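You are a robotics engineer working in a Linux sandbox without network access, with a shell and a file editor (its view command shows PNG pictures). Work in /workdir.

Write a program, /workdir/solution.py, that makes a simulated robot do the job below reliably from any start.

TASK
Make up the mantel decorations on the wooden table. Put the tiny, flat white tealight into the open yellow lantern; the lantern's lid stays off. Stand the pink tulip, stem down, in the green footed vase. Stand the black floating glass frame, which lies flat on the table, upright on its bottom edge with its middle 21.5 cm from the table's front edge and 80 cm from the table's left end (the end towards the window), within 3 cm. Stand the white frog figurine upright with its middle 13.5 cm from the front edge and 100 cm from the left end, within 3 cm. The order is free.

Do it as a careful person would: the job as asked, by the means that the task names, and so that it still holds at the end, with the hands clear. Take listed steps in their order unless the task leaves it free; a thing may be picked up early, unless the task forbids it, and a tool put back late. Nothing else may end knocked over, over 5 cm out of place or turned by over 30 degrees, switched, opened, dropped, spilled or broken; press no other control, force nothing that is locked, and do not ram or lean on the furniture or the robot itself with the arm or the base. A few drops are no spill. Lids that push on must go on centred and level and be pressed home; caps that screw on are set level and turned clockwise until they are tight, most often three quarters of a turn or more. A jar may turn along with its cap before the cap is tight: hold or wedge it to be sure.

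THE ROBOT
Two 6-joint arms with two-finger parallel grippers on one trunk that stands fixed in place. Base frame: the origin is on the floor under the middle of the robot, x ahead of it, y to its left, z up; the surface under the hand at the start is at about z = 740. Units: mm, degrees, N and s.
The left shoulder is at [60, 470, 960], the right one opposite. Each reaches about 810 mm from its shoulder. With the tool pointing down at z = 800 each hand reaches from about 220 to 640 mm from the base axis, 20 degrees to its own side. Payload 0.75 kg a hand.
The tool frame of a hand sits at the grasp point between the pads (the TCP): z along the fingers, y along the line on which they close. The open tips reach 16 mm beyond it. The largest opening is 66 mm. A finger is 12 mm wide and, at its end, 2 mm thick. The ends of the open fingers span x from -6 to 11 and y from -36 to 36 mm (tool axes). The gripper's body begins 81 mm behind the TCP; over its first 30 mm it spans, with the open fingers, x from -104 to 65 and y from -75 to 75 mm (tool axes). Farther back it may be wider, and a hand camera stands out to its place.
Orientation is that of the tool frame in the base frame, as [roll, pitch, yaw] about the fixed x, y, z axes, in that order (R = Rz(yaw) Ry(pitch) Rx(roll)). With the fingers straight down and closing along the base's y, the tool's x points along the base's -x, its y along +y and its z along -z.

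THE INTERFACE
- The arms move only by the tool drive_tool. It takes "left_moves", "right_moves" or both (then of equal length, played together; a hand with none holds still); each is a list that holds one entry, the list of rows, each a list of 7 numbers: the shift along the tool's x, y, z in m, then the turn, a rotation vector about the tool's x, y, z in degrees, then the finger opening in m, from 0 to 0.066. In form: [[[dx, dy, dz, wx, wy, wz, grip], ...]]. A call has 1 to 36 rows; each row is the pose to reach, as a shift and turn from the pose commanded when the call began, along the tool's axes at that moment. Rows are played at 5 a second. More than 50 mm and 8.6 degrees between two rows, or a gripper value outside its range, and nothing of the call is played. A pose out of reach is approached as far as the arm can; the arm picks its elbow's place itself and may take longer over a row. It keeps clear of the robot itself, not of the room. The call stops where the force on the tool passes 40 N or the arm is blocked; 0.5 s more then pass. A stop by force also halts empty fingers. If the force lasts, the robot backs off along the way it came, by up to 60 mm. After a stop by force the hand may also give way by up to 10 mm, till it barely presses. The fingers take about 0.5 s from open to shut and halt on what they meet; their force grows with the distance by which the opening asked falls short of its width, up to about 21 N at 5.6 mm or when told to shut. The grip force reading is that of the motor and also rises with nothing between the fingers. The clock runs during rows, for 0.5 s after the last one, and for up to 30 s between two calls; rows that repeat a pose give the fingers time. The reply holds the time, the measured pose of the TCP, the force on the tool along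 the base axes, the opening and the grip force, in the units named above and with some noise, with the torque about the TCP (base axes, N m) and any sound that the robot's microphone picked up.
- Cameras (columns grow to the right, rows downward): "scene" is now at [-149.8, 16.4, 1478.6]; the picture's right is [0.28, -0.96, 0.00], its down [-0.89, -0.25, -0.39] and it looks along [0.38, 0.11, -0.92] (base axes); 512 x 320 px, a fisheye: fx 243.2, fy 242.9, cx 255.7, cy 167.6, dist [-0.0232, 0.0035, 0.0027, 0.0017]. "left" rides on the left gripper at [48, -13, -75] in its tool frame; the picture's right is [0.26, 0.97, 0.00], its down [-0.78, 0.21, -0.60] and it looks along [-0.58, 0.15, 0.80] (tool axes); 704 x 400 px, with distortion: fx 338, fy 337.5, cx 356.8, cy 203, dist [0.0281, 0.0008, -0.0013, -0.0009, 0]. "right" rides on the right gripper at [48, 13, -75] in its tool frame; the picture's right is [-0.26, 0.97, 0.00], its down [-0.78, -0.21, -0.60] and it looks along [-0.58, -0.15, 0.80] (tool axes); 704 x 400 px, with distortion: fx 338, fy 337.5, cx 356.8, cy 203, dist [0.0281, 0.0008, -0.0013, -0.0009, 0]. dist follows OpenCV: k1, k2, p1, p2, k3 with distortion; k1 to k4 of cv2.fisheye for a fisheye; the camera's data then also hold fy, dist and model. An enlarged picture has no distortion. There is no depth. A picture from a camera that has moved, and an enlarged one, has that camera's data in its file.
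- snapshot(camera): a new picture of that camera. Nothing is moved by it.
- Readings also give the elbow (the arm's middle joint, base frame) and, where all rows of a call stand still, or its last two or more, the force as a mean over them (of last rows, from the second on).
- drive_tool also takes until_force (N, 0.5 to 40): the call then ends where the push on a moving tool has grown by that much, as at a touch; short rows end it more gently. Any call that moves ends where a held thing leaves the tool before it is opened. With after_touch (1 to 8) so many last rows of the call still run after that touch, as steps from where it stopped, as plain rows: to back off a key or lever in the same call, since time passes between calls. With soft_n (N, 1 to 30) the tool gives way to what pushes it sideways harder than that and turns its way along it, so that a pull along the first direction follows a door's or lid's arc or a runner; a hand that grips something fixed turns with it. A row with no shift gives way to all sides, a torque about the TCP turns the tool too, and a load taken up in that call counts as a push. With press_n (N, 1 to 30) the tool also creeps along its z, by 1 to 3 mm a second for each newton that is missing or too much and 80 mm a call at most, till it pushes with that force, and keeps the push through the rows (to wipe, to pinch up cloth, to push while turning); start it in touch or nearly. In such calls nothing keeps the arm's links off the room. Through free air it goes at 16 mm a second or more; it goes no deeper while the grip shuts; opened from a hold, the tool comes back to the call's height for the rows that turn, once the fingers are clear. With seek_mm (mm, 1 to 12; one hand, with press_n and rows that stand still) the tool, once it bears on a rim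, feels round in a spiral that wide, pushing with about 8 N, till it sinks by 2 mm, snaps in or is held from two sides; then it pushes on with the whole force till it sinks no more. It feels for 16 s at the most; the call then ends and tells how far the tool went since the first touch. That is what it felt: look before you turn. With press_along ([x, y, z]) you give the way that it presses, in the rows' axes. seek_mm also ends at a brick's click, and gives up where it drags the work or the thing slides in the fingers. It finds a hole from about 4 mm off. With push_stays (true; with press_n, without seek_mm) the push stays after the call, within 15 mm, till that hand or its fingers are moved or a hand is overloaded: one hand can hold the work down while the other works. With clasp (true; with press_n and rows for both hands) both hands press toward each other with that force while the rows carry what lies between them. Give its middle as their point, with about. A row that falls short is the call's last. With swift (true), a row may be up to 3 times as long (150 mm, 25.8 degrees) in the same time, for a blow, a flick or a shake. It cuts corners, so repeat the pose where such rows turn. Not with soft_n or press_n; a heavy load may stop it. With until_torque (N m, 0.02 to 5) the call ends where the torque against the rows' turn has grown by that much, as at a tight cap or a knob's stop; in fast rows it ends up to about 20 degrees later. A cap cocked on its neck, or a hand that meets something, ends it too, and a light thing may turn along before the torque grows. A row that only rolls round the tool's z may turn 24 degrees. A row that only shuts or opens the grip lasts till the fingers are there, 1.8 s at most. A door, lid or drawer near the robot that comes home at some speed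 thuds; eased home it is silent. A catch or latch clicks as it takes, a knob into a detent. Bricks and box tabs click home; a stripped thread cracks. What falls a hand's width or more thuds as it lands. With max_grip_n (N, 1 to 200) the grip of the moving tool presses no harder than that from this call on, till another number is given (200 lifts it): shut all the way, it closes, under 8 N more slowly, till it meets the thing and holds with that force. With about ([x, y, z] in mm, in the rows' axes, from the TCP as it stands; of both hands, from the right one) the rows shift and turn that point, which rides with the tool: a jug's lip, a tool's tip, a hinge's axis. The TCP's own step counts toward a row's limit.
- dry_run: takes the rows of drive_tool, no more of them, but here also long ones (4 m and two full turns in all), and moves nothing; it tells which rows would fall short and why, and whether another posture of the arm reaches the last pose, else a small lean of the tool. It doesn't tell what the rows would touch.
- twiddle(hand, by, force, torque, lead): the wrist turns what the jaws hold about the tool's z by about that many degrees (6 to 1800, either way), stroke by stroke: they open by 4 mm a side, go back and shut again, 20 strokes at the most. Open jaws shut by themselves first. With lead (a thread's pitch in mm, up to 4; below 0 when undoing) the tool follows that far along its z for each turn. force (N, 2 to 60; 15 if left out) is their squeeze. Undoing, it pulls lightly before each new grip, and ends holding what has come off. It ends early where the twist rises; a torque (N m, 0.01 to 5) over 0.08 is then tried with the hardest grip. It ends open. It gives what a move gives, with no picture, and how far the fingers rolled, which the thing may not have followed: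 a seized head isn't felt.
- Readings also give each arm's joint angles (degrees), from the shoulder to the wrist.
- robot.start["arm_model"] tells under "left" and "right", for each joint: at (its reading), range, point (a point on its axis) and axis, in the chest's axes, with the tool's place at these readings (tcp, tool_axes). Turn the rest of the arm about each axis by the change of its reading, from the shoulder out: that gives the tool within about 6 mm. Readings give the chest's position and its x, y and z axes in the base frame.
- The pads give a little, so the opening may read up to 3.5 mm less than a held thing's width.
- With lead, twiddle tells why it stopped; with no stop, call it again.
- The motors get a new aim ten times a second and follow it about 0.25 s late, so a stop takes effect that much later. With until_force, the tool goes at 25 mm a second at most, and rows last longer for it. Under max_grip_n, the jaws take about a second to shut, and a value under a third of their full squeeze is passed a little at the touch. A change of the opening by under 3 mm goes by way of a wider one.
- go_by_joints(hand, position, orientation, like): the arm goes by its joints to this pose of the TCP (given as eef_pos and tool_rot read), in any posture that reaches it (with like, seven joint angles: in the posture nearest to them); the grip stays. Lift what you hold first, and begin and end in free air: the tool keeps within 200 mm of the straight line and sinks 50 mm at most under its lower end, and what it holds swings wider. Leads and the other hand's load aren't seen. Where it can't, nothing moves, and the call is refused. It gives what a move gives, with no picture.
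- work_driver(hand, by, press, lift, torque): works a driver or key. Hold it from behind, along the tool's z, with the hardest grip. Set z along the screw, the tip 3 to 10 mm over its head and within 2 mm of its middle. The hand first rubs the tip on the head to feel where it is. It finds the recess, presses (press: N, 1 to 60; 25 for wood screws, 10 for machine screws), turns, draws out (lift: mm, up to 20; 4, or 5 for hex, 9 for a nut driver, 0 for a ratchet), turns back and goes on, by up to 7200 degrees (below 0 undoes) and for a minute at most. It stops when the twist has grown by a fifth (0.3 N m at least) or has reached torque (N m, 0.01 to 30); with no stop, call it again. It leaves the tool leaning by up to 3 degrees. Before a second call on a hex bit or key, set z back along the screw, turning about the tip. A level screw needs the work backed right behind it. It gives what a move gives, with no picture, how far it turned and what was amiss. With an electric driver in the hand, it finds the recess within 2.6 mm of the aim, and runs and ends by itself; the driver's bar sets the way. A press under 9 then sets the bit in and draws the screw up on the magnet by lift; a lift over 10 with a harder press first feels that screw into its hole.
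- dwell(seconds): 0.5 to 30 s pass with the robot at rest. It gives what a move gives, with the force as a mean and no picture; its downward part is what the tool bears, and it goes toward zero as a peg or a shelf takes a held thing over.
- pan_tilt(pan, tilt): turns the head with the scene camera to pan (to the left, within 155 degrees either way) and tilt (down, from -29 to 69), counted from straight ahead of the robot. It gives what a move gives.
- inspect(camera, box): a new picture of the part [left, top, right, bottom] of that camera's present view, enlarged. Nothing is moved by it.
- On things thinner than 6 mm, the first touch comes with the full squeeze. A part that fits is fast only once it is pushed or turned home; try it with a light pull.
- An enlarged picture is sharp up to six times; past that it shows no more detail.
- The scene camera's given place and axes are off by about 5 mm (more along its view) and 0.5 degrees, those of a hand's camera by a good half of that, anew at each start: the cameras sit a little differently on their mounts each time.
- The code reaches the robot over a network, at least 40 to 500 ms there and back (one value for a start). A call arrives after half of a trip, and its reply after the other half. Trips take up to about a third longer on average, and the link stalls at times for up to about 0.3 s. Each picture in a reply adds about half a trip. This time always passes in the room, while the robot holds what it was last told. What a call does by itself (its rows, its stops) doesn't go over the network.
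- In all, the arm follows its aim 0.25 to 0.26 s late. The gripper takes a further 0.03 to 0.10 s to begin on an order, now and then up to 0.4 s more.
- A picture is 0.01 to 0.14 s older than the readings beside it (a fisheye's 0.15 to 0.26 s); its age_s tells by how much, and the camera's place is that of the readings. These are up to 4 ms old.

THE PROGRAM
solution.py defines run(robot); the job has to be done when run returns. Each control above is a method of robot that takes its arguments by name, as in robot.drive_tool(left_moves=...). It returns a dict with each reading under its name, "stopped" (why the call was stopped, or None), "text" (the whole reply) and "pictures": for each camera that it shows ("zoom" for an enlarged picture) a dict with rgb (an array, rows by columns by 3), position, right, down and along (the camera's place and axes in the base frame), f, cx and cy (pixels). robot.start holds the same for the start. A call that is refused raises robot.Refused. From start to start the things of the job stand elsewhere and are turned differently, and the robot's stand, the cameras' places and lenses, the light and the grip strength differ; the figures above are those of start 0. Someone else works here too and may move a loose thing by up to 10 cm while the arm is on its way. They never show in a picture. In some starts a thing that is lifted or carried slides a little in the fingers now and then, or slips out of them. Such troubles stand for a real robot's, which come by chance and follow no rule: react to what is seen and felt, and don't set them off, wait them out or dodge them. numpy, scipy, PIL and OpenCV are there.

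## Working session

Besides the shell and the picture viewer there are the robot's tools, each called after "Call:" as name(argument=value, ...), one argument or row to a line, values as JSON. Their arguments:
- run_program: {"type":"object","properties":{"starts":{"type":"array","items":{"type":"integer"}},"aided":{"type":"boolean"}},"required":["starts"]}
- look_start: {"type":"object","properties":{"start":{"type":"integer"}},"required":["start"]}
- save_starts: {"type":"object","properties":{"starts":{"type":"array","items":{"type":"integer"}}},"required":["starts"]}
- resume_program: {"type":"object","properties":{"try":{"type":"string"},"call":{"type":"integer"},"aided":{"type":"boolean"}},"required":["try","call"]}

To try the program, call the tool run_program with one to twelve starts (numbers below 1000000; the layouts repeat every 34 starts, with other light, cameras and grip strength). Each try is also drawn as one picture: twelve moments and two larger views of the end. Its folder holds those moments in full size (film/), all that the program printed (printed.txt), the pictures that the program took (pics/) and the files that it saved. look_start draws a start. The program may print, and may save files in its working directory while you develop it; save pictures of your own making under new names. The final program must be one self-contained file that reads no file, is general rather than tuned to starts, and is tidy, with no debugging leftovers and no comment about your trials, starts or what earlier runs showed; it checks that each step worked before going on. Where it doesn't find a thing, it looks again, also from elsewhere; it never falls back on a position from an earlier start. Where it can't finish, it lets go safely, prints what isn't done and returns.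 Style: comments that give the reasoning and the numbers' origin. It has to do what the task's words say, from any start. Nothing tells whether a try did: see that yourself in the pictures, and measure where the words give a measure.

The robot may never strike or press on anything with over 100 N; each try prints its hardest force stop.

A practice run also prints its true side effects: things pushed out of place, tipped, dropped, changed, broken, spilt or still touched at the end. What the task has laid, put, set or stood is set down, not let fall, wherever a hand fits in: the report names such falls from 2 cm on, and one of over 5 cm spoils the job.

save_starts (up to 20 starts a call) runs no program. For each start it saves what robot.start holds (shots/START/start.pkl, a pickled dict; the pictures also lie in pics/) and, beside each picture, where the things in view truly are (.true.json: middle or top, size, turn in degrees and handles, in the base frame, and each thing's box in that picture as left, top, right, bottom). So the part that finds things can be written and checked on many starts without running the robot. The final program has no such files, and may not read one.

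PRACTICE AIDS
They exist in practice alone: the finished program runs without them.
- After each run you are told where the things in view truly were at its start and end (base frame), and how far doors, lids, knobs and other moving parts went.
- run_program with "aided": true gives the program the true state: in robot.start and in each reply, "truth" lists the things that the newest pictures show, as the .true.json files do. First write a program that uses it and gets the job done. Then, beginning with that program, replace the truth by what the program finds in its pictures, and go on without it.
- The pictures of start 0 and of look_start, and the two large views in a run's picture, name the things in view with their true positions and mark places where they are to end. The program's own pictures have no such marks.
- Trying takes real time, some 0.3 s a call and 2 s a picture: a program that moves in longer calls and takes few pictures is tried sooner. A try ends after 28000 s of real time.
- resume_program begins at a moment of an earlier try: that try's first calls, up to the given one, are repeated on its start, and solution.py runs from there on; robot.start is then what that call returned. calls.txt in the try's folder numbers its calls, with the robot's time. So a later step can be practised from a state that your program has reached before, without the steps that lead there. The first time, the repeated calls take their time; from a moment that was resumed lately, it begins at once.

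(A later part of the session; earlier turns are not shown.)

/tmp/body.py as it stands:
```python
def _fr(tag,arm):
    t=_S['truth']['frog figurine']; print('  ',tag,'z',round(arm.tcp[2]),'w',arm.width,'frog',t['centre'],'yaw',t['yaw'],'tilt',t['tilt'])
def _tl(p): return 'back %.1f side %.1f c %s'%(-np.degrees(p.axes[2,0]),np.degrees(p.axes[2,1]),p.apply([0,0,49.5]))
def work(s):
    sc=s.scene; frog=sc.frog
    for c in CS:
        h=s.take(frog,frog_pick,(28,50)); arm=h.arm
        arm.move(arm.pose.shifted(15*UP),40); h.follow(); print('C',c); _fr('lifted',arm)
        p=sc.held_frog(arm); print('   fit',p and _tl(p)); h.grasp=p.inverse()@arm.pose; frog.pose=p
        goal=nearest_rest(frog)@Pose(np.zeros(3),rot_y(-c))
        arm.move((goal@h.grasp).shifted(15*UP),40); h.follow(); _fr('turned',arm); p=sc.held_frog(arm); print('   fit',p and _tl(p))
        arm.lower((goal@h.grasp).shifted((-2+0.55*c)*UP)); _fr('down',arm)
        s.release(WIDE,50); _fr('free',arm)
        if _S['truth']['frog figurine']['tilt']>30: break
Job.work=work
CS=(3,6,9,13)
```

```bash
cd /workdir && sed -n 520,630p src/a_core.py && cat src/b_shapes.py
```

```text
        robot.pan_tilt(pan=0, tilt=52)   # centres the table's front half; the head then stays put
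        self.whole = View(robot.snapshot(camera="scene")["pictures"]["scene"])

    def _enlarge(self, camera, whole, points, least):
        """An enlarged picture round some points, of a box that is at least 2 x `least` pixels wide."""
        uv = whole.pixels(points)
        size = np.array(whole.rgb.shape[1::-1])
        half = min(max(least, np.ptp(uv, axis=0).max() / 2 + 4), size.min() / 2 - 1)
        middle = np.clip((uv.min(0) + uv.max(0)) / 2, half, size - half)
        box = [int(v) for v in (*(middle - half), *(middle + half))]
        return View(self.robot.inspect(camera=camera, box=box)["pictures"]["zoom"])

    def zoom(self, points, least=50):
        """An enlarged head picture; 2 x 50 pixels give five times, which is 0.7 mm a pixel."""
        view = self._enlarge("scene", self.whole, points, least)
        view.position, view.axes = place_head_view(view, self.error)
        return view

    def hand(self, arm, points=None):
        """A hand camera's picture, or an enlarged one round some points."""
        def placed(view):
            view.position, view.axes = place_hand_view(view, arm.side, arm.read, arm.zero, arm.mount)
            return view

        view = placed(View(self.robot.snapshot(camera=arm.side)["pictures"][arm.side]))
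        return view if points is None else placed(self._enlarge(arm.side, view, points, 50))

    def survey(self):
        """Enlarged pictures of the whole table, and the map of its grain as the head is read."""
        self.tiles = [self.zoom([260, -800, TABLE_Z])] + self.scan()
        rgb = mosaic(self.tiles).rgb
        self.grain = grain(rgb, rgb.max(2) > 0)

    def scan(self):
        """Two rows of enlarged pictures along the table; each covers some 40 cm."""
        return [self.zoom([x, y, TABLE_Z]) for x in (660, 340) for y in (-520, 680, -220, 380, 80)]

    def sight(self, arm, view):
        """Match a hand view with the map and keep 50 of the pairs for the calibration."""
        probe = View.__new__(View)
        probe.__dict__.update(view.__dict__)
        # Six degrees are 50 mm on the table from the hands' height: search wide, then narrow.
        for search, tolerance in ((64, 4.0), (12, 2.0), (4, 1.5)):
            pairs = match_grain(probe, self.grain, search, tolerance)
            if pairs is None:
                return False
            position, axes = probe.position, probe.axes
            rays = (pairs[:, 0] - position) @ axes.T

            def misfit(x):
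                seen = hit_level(position + x[:3], rays @ axes @ turn(x[3:]).T, TABLE_Z)
                return np.r_[(seen - pairs[:, 1])[:, :2].ravel(), x / 20]

            x = least_squares(misfit, np.zeros(6), loss="soft_l1").x
            probe.position, probe.axes = position + x[:3], axes @ turn(x[3:]).T
        keep = np.linspace(0, len(pairs) - 1, min(50, len(pairs))).astype(int)
        self.sightings.append((arm, arm.read.copy(), view, rays[keep], pairs[keep, 1] - self.whole.given[0]))
        return True

    def calibrate(self):
        """Fit all errors to the sightings; return the misfit on the table in mm (rms).

        The spreads are the description's: head 5 mm and 0.5 degrees, hand cameras half of that,
        joints some degrees. Each sighting also gets 0.15 degrees of play in every joint.
        """
        sides = list(self.arms)
        spread = np.r_[5, 5, 7, [0.5] * 3, ([1, 1, 1, 2.5, 2.5, 2.5] + [2.5] * 3 + [0.25] * 3) * 2,
                       [0.15] * 6 * len(self.sightings)]
        x = np.zeros(len(spread))
        x[:30] = np.r_[self.error, np.concatenate([np.r_[self.arms[s].zero, self.arms[s].mount] for s in sides])]

        def misfit(sighting, v):
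            arm, read, view, rays, head_rays = sighting
            position, axes = place_hand_view(view, arm.side, read, v[6:12] + v[18:], v[12:18])
            by_head = hit_level(self.whole.given[0] + v[:3], head_rays @ turn(v[3:6]).T, TABLE_Z)
            return (hit_level(position, rays @ axes, TABLE_Z) - by_head)[:, :2].ravel()

        for _ in range(5):   # Gauss-Newton; a match is good to 0.5 mm, stray ones are played down
            normal, slope, errors = np.diag(spread ** -2.0), x / spread ** 2, []
            for n, sighting in enumerate(self.sightings):
                own = 6 + 12 * sides.index(sighting[0].side)
                used = np.r_[0:6, own:own + 12, 30 + 6 * n:36 + 6 * n]
                e = misfit(sighting, x[used])
                jacobian = np.array([misfit(sighting, x[used] + d) - e for d in np.eye(24) * 0.01]).T / 0.01
                weight = 4 / (1 + (e / max(0.7, 2 * np.median(np.abs(e)))) ** 2)
                normal[np.ix_(used, used)] += jacobian.T @ (jacobian * weight[:, None])
                slope[used] += jacobian.T @ (e * weight)
                errors.append(e)
            x -= np.linalg.solve(normal, slope)
        self.error = x[:6]
        for n, side in enumerate(sides):
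            self.arms[side].zero, self.arms[side].mount = np.split(x[6 + 12 * n:18 + 12 * n], 2)
        for view in (self.whole, *self.tiles):
            view.position, view.axes = place_head_view(view, self.error)
        for arm, read, view, *_ in self.sightings:
            view.position, view.axes = place_hand_view(view, arm.side, read, arm.zero, arm.mount)
        return float(np.sqrt(np.mean(np.concatenate(errors) ** 2)))


# Poses for the calibration: TCP, the fingers' lean from straight down (a rotation vector) and the
# turn about them. They vary every joint, and keep the hand 6 cm above the lantern (z = 955).
SIGHTS = {
    "left": [((330, 480, 1060), (0, 0, 0), 0), ((260, 420, 1040), (0, 25, 0), -70),
             ((400, 300, 1040), (25, 0, 0), 60), ((400, 60, 1050), (-20, -15, 0), -30),
             ((330, 120, 1040), (0, 10, 0), -130), ((330, 330, 1060), (-30, 0, 0), 30),
             ((300, 300, 1040), (0, -30, 0), 150)],
    "right": [((300, -480, 1000), (0, 0, 0), 0), ((260, -420, 960), (0, 25, 0), 70),
              ((380, -330, 1000), (-25, 0, 0), -60), ((400, -120, 1030), (20, -15, 0), 30),
              ((330, -160, 1020), (0, 10, 0), 130), ((330, -330, 1000), (30, 0, 0), -30),
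              ((300, -300, 1000), (0, -30, 0), -150)],
}


# ------------------------------------------------------------------ shapes

def spread_on_sphere(count):
    """Evenly spread unit vectors (a Fibonacci spiral), 3 % long so that their hull fits the ball."""
    z = 1 - (2 * np.arange(count) + 1) / count
    around = np.arange(count) * np.pi * (3 - np.sqrt(5))
    return 1.03 * np.c_[np.sqrt(1 - z ** 2) * np.cos(around), np.sqrt(1 - z ** 2) * np.sin(around), z]


SPHERE = spread_on_sphere(40)
CIRCLE = np.array([rot_z(a)[:, 0] for a in range(0, 360, 10)])


def box(x, y, z):
    """The eight corners of a box with these ranges."""
    return np.array([[a, b, c] for a in x for b in y for c in z], float)


def skin(corners, spacing):
    """Points about `spacing` apart on the faces of a solid whose corners are ordered as in box."""
    grid = corners.reshape(2, 2, 2, 3)
    for axis in range(3):
        near, far = grid.take([0], axis), grid.take([1], axis)
        count = int(np.linalg.norm(far - near, axis=-1).max() / spacing) + 2
        grid = np.concatenate([near + t * (far - near) for t in np.linspace(0, 1, count)], axis)
    outer = np.ones(grid.shape[:3], bool)
    outer[1:-1, 1:-1, 1:-1] = False
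    return grid[outer]


class Shape:
    """A thing's form in its own axes: convex parts, each a colour (or None) and corner points.

    `rests` are its poses on a level surface at the origin. `girth` is half its usual thickness.
    """

    is_round = False
    pointer = (1, 0, 0)   # a direction that lies about level in every rest, and so tells the turn

    def __init__(self, parts, rests, girth):
        self.parts, self.rests, self.girth = parts, rests, girth
        self.points = np.concatenate([points for _, points in parts])
        self.middle, self.reach = self.points.mean(0), lengths(self.points).max()
        self.colours = sorted({colour for colour, _ in parts if colour})
        # About 120 probes inside the coloured parts, shared out by size, serve the coarse search.
        rng = np.random.default_rng(0)
        sizes = np.array([np.sort(np.ptp(p, axis=0))[1:].prod() * bool(c) for c, p in parts])
        self.probes = []
        for (colour, points), count in zip(parts, np.ceil(120 * sizes / sizes.sum()).astype(int)):
            a, b = rng.choice(points, (2, count))
            inner = 0.85 * (a + rng.random((count, 1)) * (b - a)) + 0.15 * points.mean(0)
            self.probes += [(colour, point) for point in inner]


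class Turned(Shape):
    """A shell that is round about z, from its outline of (radius, height) and its wall thickness."""

    is_round = True

    def __init__(self, colour, outline, wall=0.0, bare=0):
        """The first `bare` stretches of the outline do not have the colour."""
        self.outline, self.wall = np.array(outline, float), wall
        self.radius, self.height = self.outline.max(0)
        rings = [CIRCLE * r + UP * z for r, z in self.outline]
        parts = [(colour if n >= bare else None, np.r_[a, b]) for n, (a, b) in enumerate(zip(rings, rings[1:]))]
        super().__init__(parts, [Pose(np.zeros(3))], self.radius)

    def distance(self, points):
        flat = np.c_[np.hypot(points[:, 0], points[:, 1]), points[:, 2]]
        inside = flat[:, 0] < np.interp(flat[:, 1], self.outline[:, 1], self.outline[:, 0])
        return to_segments(flat, self.outline[:-1], self.outline[1:])[0].min(0) - self.wall * inside


class Limbs(Shape):
    """Chains of balls (x, y, z, radius), each chain with a colour and a flattening along z."""

    def __init__(self, chains, rests, girth):
        links = [(colour, flat, a, b) for colour, flat, balls in chains for a, b in zip(balls, balls[1:])]
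        self.starts, self.ends = (np.array([link[n] for link in links], float) for n in (2, 3))
        super().__init__([(colour, np.concatenate([SPHERE * [1, 1, flat] * r + centre for *centre, r in pair]))
                          for colour, flat, *pair in links], rests, girth)

    def distance(self, points):
        gap, along = to_segments(points, self.starts[:, :3], self.ends[:, :3])
        return (gap - self.starts[:, 3:] - along * (self.ends - self.starts)[:, 3:]).min(0)


class PictureFrame(Shape):
    """x runs across, y to the top edge and z out of the face; the origin is the middle."""

    HALF = np.array([83.5, 114.0, 15.5])
    RAIL = 17.0
    GLASS = 1.5   # the front pane's face
    FLAT = Pose(UP * HALF[2], rot_z(-90))
    STANDING = Pose(UP * HALF[1], rot_y(-90) @ rot_z(-90))

    def __init__(self):
        x, y, z = self.HALF
        rails = [box((s * x, s * (x - self.RAIL)), (-y, y), (-z, z)) for s in (1, -1)]
        rails += [box((-x, x), (s * y, s * (y - self.RAIL)), (-z, z)) for s in (1, -1)]
        # The photo's green field lies below its sky: that tells the bottom edge from the top.
        super().__init__([("black", skin(rail, 32)) for rail in rails]
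                         + [("green", box((-48, 48), (-45, 5), (0, 1))), (None, box((-x, x), (-y, y), (0, 1)))],
                         [self.FLAT, self.STANDING], 40)

    def distance(self, points):
        return to_box(points, -self.HALF, self.HALF)


# All sizes are in mm, measured on the things themselves in calibrated pictures.
LANTERN = Turned("yellow", [(52, 0), (55.5, 6), (56, 215)], wall=6)
LID = Turned("yellow", [(57, 0), (57, 10), (44, 36), (15, 55), (15, 80), (0, 96)])
VASE = Turned("green", [(42, 0), (42, 10), (32, 25), (44, 50), (53, 80), (49, 110), (33, 140), (29, 155),
                        (35, 176)], wall=4)
VASE_FLOOR = 25.0   # inside, above the table
TEALIGHT = Turned("white", [(19, 0), (19, 14), (0, 14)], bare=1)   # the metal cup mirrors the wood
FRAME = PictureFrame()

# The origin is the middle of the bloom, and x runs from the stem to it. Lying on its bloom and
# the stem's end, the tulip slopes by 3 degrees; it may lie rolled by any angle.
STEM_END = np.array([-236.0, 2.0, 0.0])
STEM = [(-234, 2, 0, 2.7), (-196, -3.5, 0, 2.7), (-156, -7, 0, 2.7), (-120, -7.7, 0, 2.7), (-80, -5, 0, 2.7),
        (-24, 0.5, 0, 2.7)]
BARE_STEM = np.array([(x, np.interp(x, *np.array(STEM).T[:2]), 0) for x in range(-230, -135, 6)])
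PETALS = ("pink", 1, [(-14, 0.5, 0, 10), (-3, 0, 0, 15), (14, 0, 0, 13.5)])
BLOOM = Limbs([PETALS], [], 15)
TULIP = Limbs([("green", 1, STEM),
               ("green", 0.25, [(-132, -10, 0, 1), (-84, -15, 0, 7), (-35, -22.5, 0, 1)]),
               ("green", 0.25, [(-110, -4, 0, 1), (-72, 6, 0, 6), (-35, 21, 0, 1)]),
               PETALS],
              [Pose(UP * 15, rot_y(-3) @ rot_x(roll)) for roll in (0, 90, 180)], 15)
TULIP.probes = Limbs([("green", 1, STEM), PETALS], [], 15).probes   # the leaves may stand on edge
TULIP.pointer = BARE_STEM.mean(0)
SWAY = Turned("pink", [(35, 176), (85, 280), (0, 290)])   # all it can sweep as it leans in the vase, by 20 degrees

# The origin is on the table under the middle of the frog, which looks along -x. It sits so far
# back that a tilt of 6 degrees tips it over. Lying, it rolls on its round body by up to 30 degrees.
FROG_HEAD = np.array([4.0, 15.0, 80.0])
FROG_LEG = [(-19, 47, 12), (-28, -16, 7)]   # the knee and the ankle of the folded leg
FROG_BELLY = np.array([1.0, 12.0, 32.0])
FROG = Limbs([("white", 1, [(*FROG_BELLY, 28), (6, 16, 53, 20), (4, 16, 83, 18), (-4, 5, 86, 10)]),
              ("white", 1, [(-1, 24, 97, 6), (9, 7, 98, 6)]),
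              ("white", 1, [(8, 27, 55, 11), (6, 35, 31, 12)]),
              ("white", 1, [(-8, 21, 17, 16), (-17, 52, 13, 11), (-27, 27, 10, 8), (-28, -20, 7, 7)]),
              ("white", 1, [(8, 0, 16, 12), (11, -26, 15, 10), (11, -53, 8, 7), (8, -49, 65, 6), (23, -49, 69, 4)]),
              ("white", 1, [(8, -2, 52, 8), (13, -42, 42, 6)])],
             [Pose(np.zeros(3))] + [Pose(UP * 29, rot_y(tilt) @ rot_z(roll)) @ Pose(-FROG_BELLY)
                                    for tilt, roll in ((92, 0), (97, -28), (-105, 0))], 45)
FROG.pointer = (0, 1, 0)

# A finger's sections as (z, inner face, outer face, half width), the faces counted from the
# half opening; then the gripper's rail, hand camera, side block, motor and wrist. Tool axes.
FINGER_SECTIONS = [(16, 0, 2, 5), (0, 0.5, 8, 10), (-20, 2.5, 17, 17), (-48, 6, 27, 28), (-78, 7, 27, 21)]
FINGER = [np.concatenate([box((-w, w), (inner, outer), [z]) for z, inner, outer, w in pair])
          for pair in zip(FINGER_SECTIONS, FINGER_SECTIONS[1:])]
GRIPPER = [box((-22, 17), (-76, 76), (-100, -75)), box((17, 62), (-24, 24), (-100, -70)),
           box((-112, -60), (-22, 22), (-135, -95)), box((-60, 15), (-22, 22), (-135, -95)),
           box((-35, 35), (-35, 35), (-215, -135))]
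HAND_CAMERA = np.array([48.0, 0.0, -75.0])
FINGERTIP = 16.0     # beyond the TCP
LINK_RADIUS = 38.0   # of the forearm and the upper arm
TABLE_TOP = skin(box((300, 800), (-950, 650), (TABLE_Z, TABLE_Z)), 100)   # roughly, for any stand of the robot
PLATE = np.array([(-200.0, -610, 600), (178, 610, 830)])   # the robot's base plate, in the base frame

# The back of the table belongs to other things, which the cameras do not follow. These boxes
# keep the hands off them: (mm from the front edge), (mm from the left end), height.
KEEP_OUT = [((294, 900), (450, 508), 88),       # cream candle
            ((315, 900), (330, 490), 122),      # green candle, and both flames
            ((305, 900), (0, 260), 160),        # clock
            ((362, 900), (1055, 1120), 235),    # wooden frame, which stands at a slant
            ((350, 900), (1120, 1180), 235),
            ((338, 900), (1180, 1245), 235),
            ((270, 900), (1280, 1800), 40),     # sponge
            ((410, 900), (1480, 1800), 150),    # printer
            ((480, 900), (0, 1800), 250),       # bottle and photo stand
            ((600, 900), (0, 1800), 1500),      # shelf
            ((-600, 900), (-600, -200), 1500)]  # wall with the window
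CLEAR_TOP = skin(box((0, 330), (-1750, 0), (0, 0)), 60)   # the front of the table, from its front left corner
KEEP_OUT_CORNERS = [np.array([depth, from_left, (-100, height)], float).T for depth, from_left, height in KEEP_OUT]


def both_fingers(points, opening):
    one = points + [0, opening / 2, 0]
    return [one, one * [1, -1, 1]]


def arm_parts(arm, fingers_only=False):
    """The convex parts of an arm as it stands, in the base frame."""
    elbow, wrist, tcp, axes = chain(arm.side, arm.q)
    tool = Pose(tcp, axes)
    parts = [tool.apply(finger) for part in FINGER for finger in both_fingers(part, arm.width)]
    if not fingers_only:
        joints = [SPHERE * (LINK_RADIUS + 8) + joint for joint in (shoulder(arm.side), elbow, wrist)]
        parts += [tool.apply(part) for part in GRIPPER] + [np.r_[a, b] for a, b in zip(joints, joints[1:])]
    return parts
```

```bash
cd /workdir && cat src/d_room.py && sed -n 1,200p src/e_plans.py
```

```text
# ---------------------------------------------------------------- planning

ROOMY = 18.0      # a gap that needs no bettering: the hand strays by a few mm when it goes slowly
TIGHT = 3.0       # the least gap that is accepted
OPEN_AIR = 45.0   # from this gap on, the hand may swing and go fast
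STEP = 16.0       # between the poses of a way that are checked
FINGER_SKIN = np.unique(np.concatenate([skin(part, 11) for part in FINGER]).round(), axis=0)
GRIPPER_SKIN = np.concatenate([skin(part, 18) for part in GRIPPER])


class Way(NamedTuple):
    """A way between a pose of the tool and open air."""

    pose: Pose
    path: list   # joint angles, from the pose outwards in steps of STEP
    gap: float
    merit: float


class Mover:
    """Plans for one arm, with its fingers at an opening and perhaps a load held with some grasp."""

    def __init__(self, scene, side, opening, spared=(), load=None, grasp=None):
        """Fingers and load may touch the table; the `spared` things too, but only the load if there is one."""
        self.scene, self.side, self.spared, self.load = scene, side, spared, load
        self.shunned = []   # obstacles besides the scene's things
        self.body = np.concatenate([GRIPPER_SKIN, *both_fingers(FINGER_SKIN, opening)])
        self.first_free = 10 + len(self.body) if load else 0   # of the points in `gaps`
        if load:   # where it touches something already, the points next to those keep it from going on
            points = load.shape.points[::3]
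            clear = scene.room(load.pose.apply(points), load) > TIGHT + 2
            self.body = np.concatenate([self.body, grasp.local(points[clear])])

    def gaps(self, q):
        """The least distances (mm, up to 60) of arm and load: to what they must not touch, and to all."""
        elbow, wrist, tcp, axes = chain(self.side, q)
        links = elbow + np.outer(np.arange(10) / 9, wrist - elbow)
        points = np.concatenate([links, Pose(tcp, axes).apply(self.body)])
        radii = np.r_[[LINK_RADIUS] * 10, np.zeros(len(self.body))]
        heights = points[:, 2] - radii - TABLE_Z
        hard, soft = [60.0, heights[:10 + len(GRIPPER_SKIN)].min()], [heights.min()]
        for thing in self.scene.known() + self.shunned:
            near = np.flatnonzero(lengths(points - thing.pose.position) - radii < thing.shape.reach + 60)
            if len(near) and thing is not self.load:
                gap = thing.shape.distance(thing.pose.local(points[near])) - radii[near]
                soft.append(gap.min())
                hard.append(gap[near < self.first_free].min(initial=60) if thing in self.spared else gap.min())
        on_table = self.scene.table.local(points) * [1, -1, 1]
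        extent = np.array([(min(column) - 100, max(column) + 100) for column in on_table[::8].T.tolist()]).T
        for low, high in KEEP_OUT_CORNERS:
            if np.all(low < extent[1]) and np.all(high > extent[0]):
                hard.append((to_box(on_table, low, high) - radii).min())
        # The robot itself: upper arm, forearm, both pedestals and the head's mast. Its own parts
        # move together, so half the gap will do. It guards the pedestals up to a radius of 114 mm
        # (says dry_run) and its plate, both by its readings, which are up to 10 mm off there.
        posts = np.array([shoulder("left"), shoulder("right"), (-170, 0, 1500)])
        gap = to_segments(points[10:][self.body[:, 2] > -135][::2], np.array([elbow, elbow, *posts]),
                          np.array([shoulder(self.side), wrist, *posts * [1, 1, 0]]))[0]
        hard.append(2 * (gap.min(1) - [60, 40, 122, 122, 90]).min())
        hard.append((to_box(points, *PLATE) - radii).min() - 10)
        # Up to 35 degrees from where the arm has balked it counts as tight, so that a retry differs.
        wary = [TIGHT + 1 + 0.4 * np.abs(q - balk).max() for balk in self.scene.arms[self.side].balks]
        return min(hard + wary), min(hard + soft)

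    def out_from(self, q, direction):
        """The way from the joint angles q towards open air, as far as the arm reaches.

        Fingers that straddle a thing, or point down, first draw back along themselves.
        """
        start = pose = Pose(*forward(self.side, q))
        drawing = start.axes[2, 2] < -0.7 or self.spared and not self.load
        path, gap, free = [q], 60.0, self.gaps(q)[1]
        while free < OPEN_AIR and len(path) < 28:
            pose = backed_off(pose, STEP) if drawing and len(path) == 1 else pose.shifted(direction * STEP)
            step = straight(self.side, path[-1], *pose)
            if step is None:
                break
            here, then = self.gaps(step[-1])
            if 0.75 * OPEN_AIR < then < free + 1:   # what is still near, such as the arm itself, stays so
                break
            path.append(step[-1])
            gap, free = min(gap, here), then
        return Way(start, path, gap, min(gap, ROOMY) - (OPEN_AIR - min(free, OPEN_AIR)) / 3)

    def best_out(self, q, directions=None, enough=ROOMY):
        """Of the ways out, the best: upwards, back along the fingers, or up and towards the robot."""
        tcp, axes = forward(self.side, q)
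        homewards = unit((shoulder(self.side) - tcp) * [1, 1, 0])
        best = None
        for direction in directions or (UP, -axes[:, 2], unit(UP - [0.3, 0, 0]), unit(UP + 0.4 * homewards)):
            way = self.out_from(q, direction)
            if best is None or way.merit > best.merit + 0.5:
                best = way
            if best.merit >= enough - 0.5:
                break
        return best

    def best_way(self, options, directions=None):
        """The best way to any of the (tool pose, cost in mm of gap) on offer; None if all are too tight."""
        ranked = []
        for pose, cost in options:
            q = inverse(self.side, *pose, PARK)
            if q is not None:
                gap = min(self.gaps(q)[0], ROOMY)
                if gap >= TIGHT:
                    ranked.append((gap, cost + posture_cost(q), q))
        best = None
        for gap, cost, q in sorted(ranked, key=lambda entry: entry[1] - entry[0]):
            if best is not None and gap - cost <= best.merit:
                break
            way = self.best_out(q, directions, gap)
            way = way._replace(gap=min(way.gap, gap), merit=min(way.merit, gap) - cost)
            if way.gap >= TIGHT and (best is None or way.merit > best.merit):
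                best = way
        return best

    def trace(self, q, poses):
        """The joint path from q straight through some tool poses, and its least gap; or None."""
        path = [q]
        for pose in poses:
            step = straight(self.side, path[-1], *pose)
            if step is None:
                return None
            path += step
        return path, min(self.gaps(q)[0] for q in path[1:])

    def route(self, start, goal):
        """A joint path through open air: direct, with the arm raised, or by a detour."""
        need = min(28.0, self.gaps(start)[1] - 2, self.gaps(goal)[1] - 2)
        rng = np.random.default_rng(0)
        lift = np.array([0, -1.0, 0, 0, 0, 0])   # at the shoulder: up and back
        detours = [[start + a * lift, goal + b * lift] for a, b in
                   ((0, 0), (10, 0), (0, 10), (10, 10), (25, 10), (10, 25), (25, 25))]
        detours += [[start + a * lift, PARK, goal + a * lift] for a in (0, 10, 25)]
        detours += [[start + a * lift, (start + goal) / 2 + 15 * lift + rng.normal(0, 25, 6), goal + b * lift]
                    for a, b in rng.choice([0, 10, 25], (200, 2))]
        for detour in detours:
            stops = [start, *np.clip(detour, JOINT_RANGE[:, 0] + 5, JOINT_RANGE[:, 1] - 5), goal]
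            path = [q for a, b in zip(stops, stops[1:]) for q in joint_line(a, b, 2.0)]
            if all(self.gaps(q)[1] >= need for q in path[4::5] + path):
                return path
        raise Trouble(f"the {self.side} arm finds no free route")


def backed_off(pose, distance):
    return pose.shifted(-distance * pose.axes[:, 2])


def posture_cost(q):
    """In mm of gap: for a twisted wrist, a joint near its stop, and a straight elbow or wrist."""
    to_stop = np.minimum(q - JOINT_RANGE[:, 0], JOINT_RANGE[:, 1] - q).min()
    return (0.012 * np.abs(q[3:] - [0, 50, 0]).sum() + 0.5 * max(0, 14 - to_stop)
            + 0.2 * max(0, 55 - q[2]) + 0.3 * max(0, 20 - abs(q[4])))


# The task's places: mm from the front edge and from the left end.
FRAME_PLACE = (215, 800)
FROG_PLACE = (135, 1000)
BLOOM_OPENING = 44.0   # 7 mm on each side of the bloom
LEG_OPENING = 36.0     # and of the frog's knee


class NoRoom(Trouble):
    """No grasp leaves the hand enough room."""


class Pick(NamedTuple):
    """How to take a thing up."""

    side: str
    grasp: Pose      # of the tool, in the thing's frame
    opening: float   # to come in with
    way: Way
    merit: float


def sides_by_nearness(point):
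    return sorted(MIRROR, key=lambda side: norm(shoulder(side) - point))


def choose_pick(scene, thing, opening, grasp_sets, placing, hope=ROOMY - 2):
    """The pick with the most room both for taking a thing and for what follows.

    `grasp_sets` holds (cost, grasps); the grasps of a set are alike for what follows.
    placing(pick) gives the merit of that, which is `hope` at best, or None.
    """
    best = None
    for rank, side in enumerate(sides_by_nearness(thing.pose.position)):
        mover = Mover(scene, side, opening, [thing])
        for cost, grasps in sorted(grasp_sets, key=lambda entry: entry[0]):
            cost += 4 * rank
            if best is not None and ROOMY - 2 + hope - cost <= best.merit:
                break
            way = mover.best_way([(thing.pose @ grasp, 0) for grasp in grasps])
            if way is None or best is not None and way.merit + hope - cost <= best.merit:
                continue
            pick = Pick(side, thing.pose.inverse() @ way.pose, opening, way, way.merit - cost)
            merit = placing(pick)
            if merit is not None and (best is None or pick.merit + merit > best.merit):
                best = pick._replace(merit=pick.merit + merit)
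    if best is None:
        raise NoRoom(f"no hand has room to take the {thing.name} to its place")
    return best


def cramped(scene, planner):
    """Whether a pick would leave less than 7 mm: the hand and the things are each known to 3 mm."""
    try:
        return planner(scene).way.gap < 7
    except NoRoom:
        return True


def pinch(tips, axes):
    """The tool's pose with its fingertips' middle at a point."""
    return Pose(np.asarray(tips, float) - FINGERTIP * axes[:, 2], axes)


def corner_dip(lean):
    """How far a leaning fingertip's corner reaches past its middle; it is 10 to 12 mm wide."""
    return 6 * abs(np.sin(np.radians(lean)))


def hiding(scene, tool):
    """The cost, up to 5 mm of gap, of a hand that reaches in from the head's side and so hides its load."""
    return 20 * max(0, unit(tool.axes[:2, 2]) @ unit((tool.position - scene.eyes.whole.position)[:2]) - 0.75)


def tealight_grasps(lean):
    """With the tips 3 mm off the table."""
    return [pinch(UP * (3 + corner_dip(lean)), rot_z(yaw) @ rot_y(lean) @ DOWN) for yaw in range(0, 360, 15)]


def tealight_pick(scene):
    """From above. A lean at the pick is the lean at the lantern."""
    grasp_sets = [(0.12 * abs(lean), tealight_grasps(lean)) for lean in (0, 10, -10, 20, -20, 30, -30)]

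    def placing(pick):
        way = tealight_drop(scene, pick.side, pick.grasp)
        return way and way.merit

    return choose_pick(scene, scene.tealight, 56, grasp_sets, placing)


def tealight_drop(scene, side, grasp):
    """The hand does not fit into the lantern: the tealight is let go level, as far in as leaves the fingers room."""
    rim = scene.lantern.pose.position + UP * LANTERN.height
    options = [(Pose(rim - UP * depth, rot_z(spin)) @ grasp, 0.45 * (25 - depth))
               for depth in (25, 15, 5) for spin in range(0, 360, 15)]
    return Mover(scene, side, 2 * TEALIGHT.radius + 6, (), scene.tealight, grasp).best_way(options)


def tulip_pick(scene):
    """By the bloom: the stem below the leaves goes deep into the vase, and between them fingers catch.

    The tips go as far past the bloom's middle as the table allows, 11 mm at the most.
    """
    tulip = scene.tulip
    level = rot_z(heading(tulip.pose.axes[:, 0]))
    grasp_sets = []
    for along, lean, roll, flip in product((0, -7), (0, 10, -10, 20, -20, 30), (0, 8, -8, 15, -15), (0, 180)):
        pose = pinch(tulip.pose.apply([along, 0, 0]), level @ rot_x(roll) @ rot_y(-lean) @ rot_z(flip) @ DOWN)
        lowest = min(pose.apply(finger)[:, 2].min() for finger in both_fingers(FINGER[0], BLOOM_OPENING))
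        past = min(11, (lowest - TABLE_Z - 1.5) / -pose.axes[2, 2])
        if past > 5.5:
            grasp_sets.append((0.1 * abs(lean) + 0.25 * abs(roll) - 0.3 * along,
                               [tulip.pose.inverse() @ backed_off(pose, -past)]))

    def placing(pick):
        if pick.side != sides_by_nearness(scene.vase.pose.position)[0]:   # the other hand is to watch
            return None
        way = tulip_insertion(scene, pick.side, pick.grasp)
        return way and way.merit

    return choose_pick(scene, tulip, BLOOM_OPENING, grasp_sets, placing)


def off_the_bloom(tool):
    """Back, then up: the tulip may lean after the fingers, and a sideways push on it would lever the vase over.

    Fingers that point upwards come level on the way, or the wrist would meet its stop.
    """
    back, along = backed_off(tool, 70), tool.axes[:, 2]
    return [back, back.shifted(70 * UP).turned(turn(np.cross(UP, along) * max(0, 90 - angle_between(along, UP))))]


def tulip_insertion(scene, side, grasp):
    """Straight down till the stem's end is 2 mm over the vase's floor, the leaves centred in the neck."""
    floor = scene.vase.pose.position + UP * (VASE_FLOOR + 2)
    upright = Pose(np.array([0, 5, -STEM_END[0]]), rot_y(-90))
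    releaser = Mover(scene, side, WIDE, [scene.tulip])
    options = []
    for spin in range(0, 360, 10):
        pose = Pose(floor, rot_z(spin)) @ upright @ grasp
        q = inverse(side, *pose, PARK)
        back = None if q is None else releaser.trace(q, off_the_bloom(pose))
        if back is not None and back[1] >= TIGHT:
            options.append((pose, max(0, ROOMY - back[1]) + hiding(scene, pose)))
    return Mover(scene, side, 30, [scene.vase], scene.tulip, grasp).best_way(options, [UP])


def laying(scene, thing, side, grasp, opening, spots):
    """The way down to the best of some (pose on the table, cost) for a held thing."""
    options = [(pose @ grasp, cost + hiding(scene, pose @ grasp) * (thing is scene.frog)) for pose, cost in spots]
    return Mover(scene, side, opening, (), thing, grasp).best_way(options)


def pick_to_lay(scene, thing, opening, grasp_sets, spots):
    def placing(pick):
        way = laying(scene, thing, pick.side, pick.grasp, opening, spots)
        return way and way.merit

    return choose_pick(scene, thing, opening, grasp_sets, placing)


def anywhere(scene, thing, start):
    """Poses all over the free front of the table, for a thing that lies as at `start`."""
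    lying = start.shifted(-at_height(start.position, TABLE_Z))
    yaws = [0] if thing.shape.is_round else range(0, 360, 30)
    poses = [Pose(scene.on_table(depth, from_left), rot_z(yaw)) @ lying
             for depth, from_left, yaw in product(range(40, 281, 40), range(100, 1400, 50), yaws)]
    return [pose for pose in poses if abs(scene.table.local(pose.apply(thing.shape.points))[:, 0] - 150).max() < 130]


def berths(scene, thing, start, side, grasps, poses=None):
    """Spots (pose, cost) where a thing that comes from `start` leaves room to spare for one of some grasps."""
    taker = Mover(scene, side, WIDE, [thing])
    spots = []
    for pose in anywhere(scene, thing, start) if poses is None else poses:
        if scene.room(pose.apply(thing.shape.points[::8]), thing).min() < ROOMY:
            continue
        postures = [inverse(side, *pose @ grasp, PARK) for grasp in grasps]
        room = max((min(taker.gaps(q)[0], 30) - posture_cost(q) for q in postures if q is not None), default=0)
        if room > 10:
            spots.append((pose, (30 - room) / 2 + 0.02 * norm(pose.position - start.position)))
    return sorted(spots, key=lambda spot: spot[1])[:80]


def tealight_berths(scene, start):
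    return berths(scene, scene.tealight, start, sides_by_nearness(scene.lantern.pose.position)[0],
                  tealight_grasps(0)[::3])


def tealight_side_pick(scene):
    """With the hand leaning far over, to fetch the tealight from between taller things."""
    grasp_sets = [(0.1 * abs(lean), tealight_grasps(lean)) for lean in (40, -40, 50, -50, 60, -60)]
    return pick_to_lay(scene, scene.tealight, 50, grasp_sets, tealight_berths(scene, scene.tealight.pose))


def tulip_berths(scene, start):
    level = Pose(start.position + 4 * UP, rot_z(heading(start.axes[:, 0])))
    grasps = [start.inverse() @ level @ Pose(np.zeros(3), rot_z(flip) @ DOWN) for flip in (0, 180)]
    return berths(scene, scene.tulip, start, sides_by_nearness(scene.vase.pose.position)[0], grasps)
```

```bash
cd /workdir && ls -R runs/043_start233 | head -40; sed -n 50,85p runs/043_start233/calls.txt | cut -c1-260; cat runs/043_start233/printed.txt; cat dev/resume.py; cat dev/wrap.py
```

```text
runs/043_start233:
calls.txt
film.png
printed.txt
solution.py
50 132.9 s drive_tool
51 134.1 s drive_tool
52 140.3 s inspect
53 140.4 s inspect
54 140.5 s inspect
55 140.6 s inspect
56 140.7 s inspect
57 140.7 s inspect
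58 140.8 s inspect
59 140.9 s inspect
60 141.0 s inspect
61 141.1 s inspect
62 162.4 s inspect
63 162.6 s inspect
64 165.6 s inspect
65 165.8 s inspect
66 172.7 s drive_tool
67 173.5 s go_by_joints
68 177.6 s drive_tool
69 177.7 s inspect
70 177.8 s inspect
71 177.9 s inspect
72 178.0 s inspect
73 178.1 s inspect
74 178.2 s inspect
75 178.3 s inspect
76 178.4 s inspect
77 178.4 s inspect
78 178.5 s inspect
79 182.1 s inspect
80 182.2 s inspect
81 183.7 s inspect
82 183.9 s inspect
83 190.6 s drive_tool
84 191.8 s drive_tool
85 191.8 s snapshot
Putting the tealight into the lantern: the left arm was stopped: stopped in row 17 (left hand): the force on the tool passed its limit at 40 N (the readings are from after the stop); the commanded pose is now the measured one.
All four decorations are in place.
# usage: resume.py RUN LOOK [body.py] : builds a solution.py that takes over the state saved with that look
import sys,pickle,re,glob,numpy as np
run,n=sys.argv[1],int(sys.argv[2])
d=pickle.load(open(f'/workdir/runs/{run}/look_{n:04d}.pkl','rb'))
if 'cal' not in d:
    line=open(f'/workdir/runs/{run}/log.txt').readline(); v=[float(x) for x in re.findall(r'-?\d+\.\d*',line[line.index('['):])]
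    d['cal']=(np.array(v[:6]),{k:(np.array(v[6+9*i:12+9*i]),np.r_[v[12+9*i:15+9*i],0,0,0],np.zeros(6),min(66,round(d['arms'][k][1]))) for i,k in enumerate(('left','right'))}); d['woods']={}
st={k:d[k] for k in('cal','woods','things','table','truth')}
src=''.join(open(f).read() for f in sorted(glob.glob('/workdir/src/*.py')))+open('/workdir/dev/wrap.py').read()
src+=f'''
_ST=_pk.loads({pickle.dumps(st)!r})
class _NoPan:
    def __init__(s,r): s._r=r
    def __getattr__(s,k): return (lambda **kw:None) if k=='pan_tilt' else getattr(s._r,k)
def get_ready(robot):
    if 'left_joint angles' not in robot.start: robot._r.start=robot.dwell(seconds=0.5)
    arms={{s:Arm(robot,s) for s in MIRROR}}
    for k,a in arms.items(): a.zero,a.mount,a.drift,a.grip=_ST['cal'][1][k]; a.anchor()
    e=Eyes(_NoPan(robot),arms); e.error=_ST['cal'][0]; e.whole.position,e.whole.axes=place_head_view(e.whole,e.error); e.tiles=[e.whole]
    return e
find_table=lambda *a:Pose(*_ST['table'])
_si=Scene.__init__
def _init(s,e):
    _si(s,e); s.wood.update(_ST['woods'])
    for t in s.things: p,t.resting=_ST['things'][t.name]; t.pose=p and Pose(*p)
Scene.__init__=_init
'''
if len(sys.argv)>3: src+=open(sys.argv[3]).read()
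open('/workdir/solution.py','w').write(src)


# ===== development wrapper
import time as _time, pickle as _pk, traceback as _tb
np.set_printoptions(linewidth=200,suppress=True,precision=1)
_S={'truth':{}, 't':0, 'n':0, 'calls':0, 'ind':0}
_LOG=open('log.txt','w')
_NAMES={'tealight':'tealight','lantern':'ceramic lantern','vase':'footed vase','tulip':'silk tulip','frame':'floating frame','frog':'frog figurine'}
class _Proxy:
    def __init__(s,r): s._r=r
    def __getattr__(s,k):
        v=getattr(s._r,k)
        if k in('start','Refused'): return v
        def f(**kw):
            o=v(**kw); _S['t']=o.get('time',_S['t']); _S['calls']+=1
            if o.get('stopped'): _log('STOPPED',k,o['stopped'])
            for line in o.get('text','').split('\n'):
                if any(w in line.lower() for w in('sound','thud','heard','click')): _log('SOUND',line[:150])
            for t in o.get('truth') or []:
                if t['name']=='floating frame' and t['centre'][0]>575 and t['centre'][2]==854 and t['yaw']==78: continue
                old=_S['truth'].get(t['name']); _S['truth'][t['name']]=t
                if old and t['name'] in _NAMES.values() and 'centre' in t and (norm(np.subtract(old['centre'],t['centre']))>2.5 or abs(old['tilt']-t['tilt'])>2) and not (_S.get('job') and _S['job'].hold and _NAMES[_S['job'].hold.thing.name]==t['name']):
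                    _log('   truth',t['name'],old['centre'],'->',t['centre'],'yaw',t['yaw'],'tilt',t['tilt'])
            return o
        return f
def _log(*a): print('%5.0f #%d'%(_S['t'],_S['calls']),' '*_S['ind'],*a,flush=True,file=_LOG)
def _mid(th):
    if th.name=='frog': return th.pose.apply([0,0,49.5])
    if th.name=='tulip': return th.pose.apply([-105,-1,0])
    return th.pose.position
def _err(th):
    t=_S['truth'].get(_NAMES.get(th.name))
    if th.pose is None: return 'NONE'
    return _mid(th)[:2]-t['centre'][:2] if t else _mid(th)[:2]
def _patch():
    rd=Arm._read
    def _read(a,reply): rd(a,reply); a.force=np.array(reply[a.side+"_wrist_force"],float)
    Arm._read=_read
    def trace(cls,name,fmt=lambda r:r,args=lambda *a:''):
        f=getattr(cls,name) if isinstance(cls,type) else globals()[name]
        def g(*a,**k):
            t0=_time.time(); _S['ind']+=1
            try: r=f(*a,**k)
            except Trouble as e: _S['ind']-=1; _log(name,'TROUBLE',e); raise
            _S['ind']-=1; _log(name,args(*a),'->',fmt(r),'(%.0fs)'%(_time.time()-t0)); return r
        if isinstance(cls,type): setattr(cls,name,g)
        else: globals()[name]=g
    way=lambda w: w and 'gap %.0f tilt %.0f n%d q%s'%(w.gap,angle_between(w.pose.axes[:,2],-UP),len(w.path),np.round(w.path[0]).astype(int).tolist())
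    for n in('tealight_done','tulip_done','frame_done','frog_done','put_tealight','put_tulip','put_frame','put_frog','recover','set_down','stand_frog','look_at_tulip','look_at_frog'): trace(Job,n)
    trace(Job,'come_in',args=lambda s,a,m,w,t,*r:f'{t.name} {way(w)} miss {a.tcp-w.pose.position} F {a.force}')
    trace(Job,'take',lambda h:f'{h.arm.side} w {h.width:.1f} grasp {h.grasp.position}')
    trace(Job,'release',args=lambda *a:str([_S['truth'].get('frog figurine',{}).get(k) for k in ('centre','tilt')]));
    sg=Arm.set_grip
    def set_grip(a,o,squeeze=200):
        t0=_S['truth'].get('frog figurine',{}); r=sg(a,o,squeeze); t=_S['truth'].get('frog figurine',{})
        if t and norm(a.tcp-t['centre'])<70 and (o or squeeze<200): _log('   grip %.0f/%d'%(o,squeeze),'frog',t0.get('centre'),t0.get('tilt'),'->',t['centre'],t['tilt'],'z %.1f'%a.tcp[2])
        return r
    Arm.set_grip=set_grip
    1; trace(Job,'look_down',lambda r:r is not None)
    trace(Scene,'held_tulip',lambda p:p and f'mid {p.apply([-105,-1,0])} tilt {angle_between(p.axes[:,0],UP):.0f}',lambda s,l:f'was {_mid(s.tulip)} true {[_S["truth"].get("silk tulip",{}).get(k) for k in ("centre","tilt")]}')
    trace(Scene,'held_frog',lambda p:p and 'back %.1f side %.1f c %s'%(np.degrees(np.arctan2(-p.axes[2,0],p.axes[2,2])),np.degrees(p.axes[2,1]),p.apply([0,0,49.5])),lambda s,l:f'true {[_S["truth"].get("frog figurine",{}).get(k) for k in ("centre","tilt")]}')
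    up=Scene.update; pend=[]
    def update(s,th,looks):
        before=th.pose; up(s,th,looks); e=_err(th)
        moved=0 if before is None or th.pose is None else norm(th.pose.position-before.position)
        if th.name!='lid' and (isinstance(e,str) or (_S['truth'] and norm(e-_S.setdefault('e'+th.name,e))>3.5) or moved>4 or before is None) or th.name=='lid' and moved>6: _log('   upd',th.name,'seen' if th.seen else 'hidden','err' if _S['truth'] else 'at',e,'moved %.0f'%moved,'' if th.pose is None else 'yaw %.0f'%heading(th.pose.axes[:,0]))
    Scene.update=update
    lk=Scene._look
    def look(s,cam,view,parts):
        _S['n']+=1
        d=dict(view.__dict__); d['rgb']=cv2.imencode('.png',view.rgb)[1]
        _pk.dump(dict(cam=cam,view=d,parts=parts,wood=s.wood.get(cam),truth=dict(_S['truth']),things={t.name:(t.pose and tuple(t.pose),t.resting) for t in s.things},table=tuple(s.table) if hasattr(s,'table') else None,arms={k:(a.q,a.width) for k,a in s.arms.items()},cal=(s.eyes.error,{k:(a.zero,a.mount,a.drift,a.grip) for k,a in s.arms.items()}),woods=s.wood),open('look_%04d.pkl'%_S['calls'],'wb'))
        return lk(s,cam,view,parts)
    Scene._look=look
    fo=Arm.follow
    def follow(a,path,*r,**k):
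        fo(a,path,*r,**k); e=a.q-path[-1]
        if abs(e).max()>2.5 or norm(a.force)>26: _log('   follow miss',a.side,e,'F',a.force,'q',np.round(a.q))
        h=_S.get('job') and _S['job'].hold
        if h and h.arm is a:
            t=_S['truth'].get(_NAMES[h.thing.name])
            if t:
                l=a.pose.local(t['centre']); o=_S.get('held')
                if o is None or o[0] is not h or norm(l-o[1])>3: _log('   held',h.thing.name,'in tool',l,'tilt',t['tilt'],'w',a.width,'z',round(a.tcp[2])); _S['held']=(h,l)
    Arm.follow=follow
    ca=Eyes.calibrate
    def cal(s):
        r=ca(s); _log('calib rms %.2f n%d'%(r,len(s.sightings)),s.error,[(a.zero,a.mount[:3]) for a in s.arms.values()]); return r
    Eyes.calibrate=cal
    ji=Job.__init__
    def jinit(s,e): ji(s,e); _S['job']=s
    Job.__init__=jinit
    si=Scene.__init__
    def init(s,e):
        si(s,e); t=_S['truth'].get('framing table'); _log('table',s.table.position[:2],'%.2f'%heading(s.table.axes[:,0]),'true',t and np.array(t['top'][:2])+[-320,900])
    Scene.__init__=init
_run=run
def run(robot):
    _patch(); t0=_time.time()
    try: _run(_Proxy(robot))
    except Exception: print(_tb.format_exc())
    _log('real %.0f'%(_time.time()-t0)); _LOG.close()
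```

```bash
cd /workdir && cat > dev/probe.py <<'EOF'
def run(robot):
    for k in robot.start:
        if k not in ("pictures", "truth", "text", "arm_model"):
            print(k, robot.start[k])
    seen = {}
    for cam in ("scene", "left", "right"):
        r = robot.snapshot(camera=cam)
        for t in r.get("truth") or []:
            seen[t["name"]] = t
    for n in ("tealight", "ceramic lantern", "footed vase", "silk tulip", "floating frame", "frog figurine"):
        t = seen.get(n)
        print(n, t and (t["centre"], t["yaw"], t["tilt"]))
    r = robot.dwell(seconds=0.5)
    print(r["text"])
EOF
cp dev/probe.py solution.py
```

```text
(no output)
```

Call:
resume_program(
  try="043_start233",
  call=65,
  aided=true,
)

```text
start 233: the program ran to its end; ended at 166 s after 4 calls; force stops 0; side effects: none; picture: runs/045_start233/film.png
truly, at the start (base frame, mm): tealight middle [415.0, 317.0, 748.0], turned -172.0 degrees; ceramic lantern middle [467.0, 122.0, 848.0], turned 98.0 degrees; silk tulip middle [466.0, 259.0, 751.0], turned -90.0 degrees; footed vase middle [359.0, 423.0, 828.0], turned -175.0 degrees; floating frame middle [454.0, -180.0, 755.0], turned 90.0 degrees; framing table top [625.0, -150.0, 740.0], turned -90.0 degrees; frog figurine middle [370.0, -401.0, 790.0], turned -90.0 degrees; glazed poppy photo middle [453.0, -180.0, 756.0], turned 90.0 degrees; floating frame pane middle [453.0, -180.0, 754.0], turned 90.0 degrees
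truly, at the end (base frame, mm): tealight middle [415.0, 317.0, 748.0], turned -172.0 degrees; ceramic lantern middle [467.0, 122.0, 848.0], turned 98.0 degrees; silk tulip middle [466.0, 259.0, 751.0], turned -90.0 degrees; footed vase middle [359.0, 423.0, 828.0], turned -175.0 degrees; floating frame middle [454.0, -180.0, 755.0], turned 90.0 degrees; framing table top [625.0, -150.0, 740.0], turned -90.0 degrees; frog figurine middle [370.0, -401.0, 790.0], turned -90.0 degrees
truly, parts that move: green candle key slides from 0 (shut) to 2 (open) mm: -0 at the start, -0 to -0 on the way, -0 at the end
stopped None
time 165.1
left_eef_pos [166.2, 469.6, 1145.6]
left_tool_rot [-179.8, 2.7, -179.6]
left_wrist_force [1.1, 0.0, 1.1]
left_ft_torque [0.0, 0.0, 0.0]
left_width 66.0
left_grasp_force 0.1
left_joint angles [-0.2, -45.5, 0.0, 109.3, 0.2, 113.6, 0.2]
left_elbow [-112.4, 466.6, 1212.3]
right_eef_pos [167.4, -470.0, 1144.3]
right_tool_rot [179.9, 2.6, 179.5]
right_wrist_force [1.9, -0.3, 0.5]
right_ft_torque [0.03, -0.06, 0.07]
right_width 65.8
right_grasp_force 0.0
right_joint angles [-0.1, -45.3, 0.0, 109.5, 0.1, 113.3, 0.3]
right_elbow [-111.5, -470.3, 1211.6]
chest position [-0.0, -0.2, 960.0]
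chest axes [[1.0, 0.0, 0.0], [0.0, 1.0, 0.0], [0.0, 0.0, 1.0]]
head pan, tilt [0.1, 52.0]
3.89 times; it has an f, cx and cy of its own 
tealight ([415.0, 317.0, 748.0], -172.0, 0)
ceramic lantern ([467.0, 122.0, 848.0], 98.0, 0)
footed vase ([359.0, 423.0, 828.0], -175.0, 0)
silk tulip ([466.0, 259.0, 751.0], -90.0, 87)
floating frame ([454.0, -180.0, 755.0], 90.0, 90)
frog figurine ([370.0, -401.0, 790.0], -90.0, 0)
time: 166.4
left_eef_pos: [166.2, 469.6, 1145.6]
left_tool_rot: [-179.8, 2.7, -179.6]
left_wrist_force: [0.5, 0.4, -0.6]
left_mean force: [0.38, 0.03, 0.1]
left_ft_torque: [0.01, 0.01, -0.03]
left_width: 66.0
left_grasp_force: 0.0
left_joint angles: [-0.2, -45.5, 0.0, 109.3, 0.2, 113.6, 0.2]
left_elbow: [-112.4, 466.6, 1212.3]
right_eef_pos: [167.3, -470.0, 1144.3]
right_tool_rot: [179.9, 2.6, 179.5]
right_wrist_force: [1.3, -0.8, 0.1]
right_mean force: [1.62, -0.56, 0.29]
right_ft_torque: [0.01, -0.03, 0.07]
right_width: 65.8
right_grasp_force: 0.1
right_joint angles: [-0.1, -45.3, 0.0, 109.5, 0.1, 113.3, 0.3]
right_elbow: [-111.5, -470.3, 1211.6]
chest position: [-0.0, -0.2, 960.0]
chest axes: [[1.0, 0.0, 0.0], [0.0, 1.0, 0.0], [0.0, 0.0, 1.0]]
head pan, tilt: [0.1, 52.0]
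```

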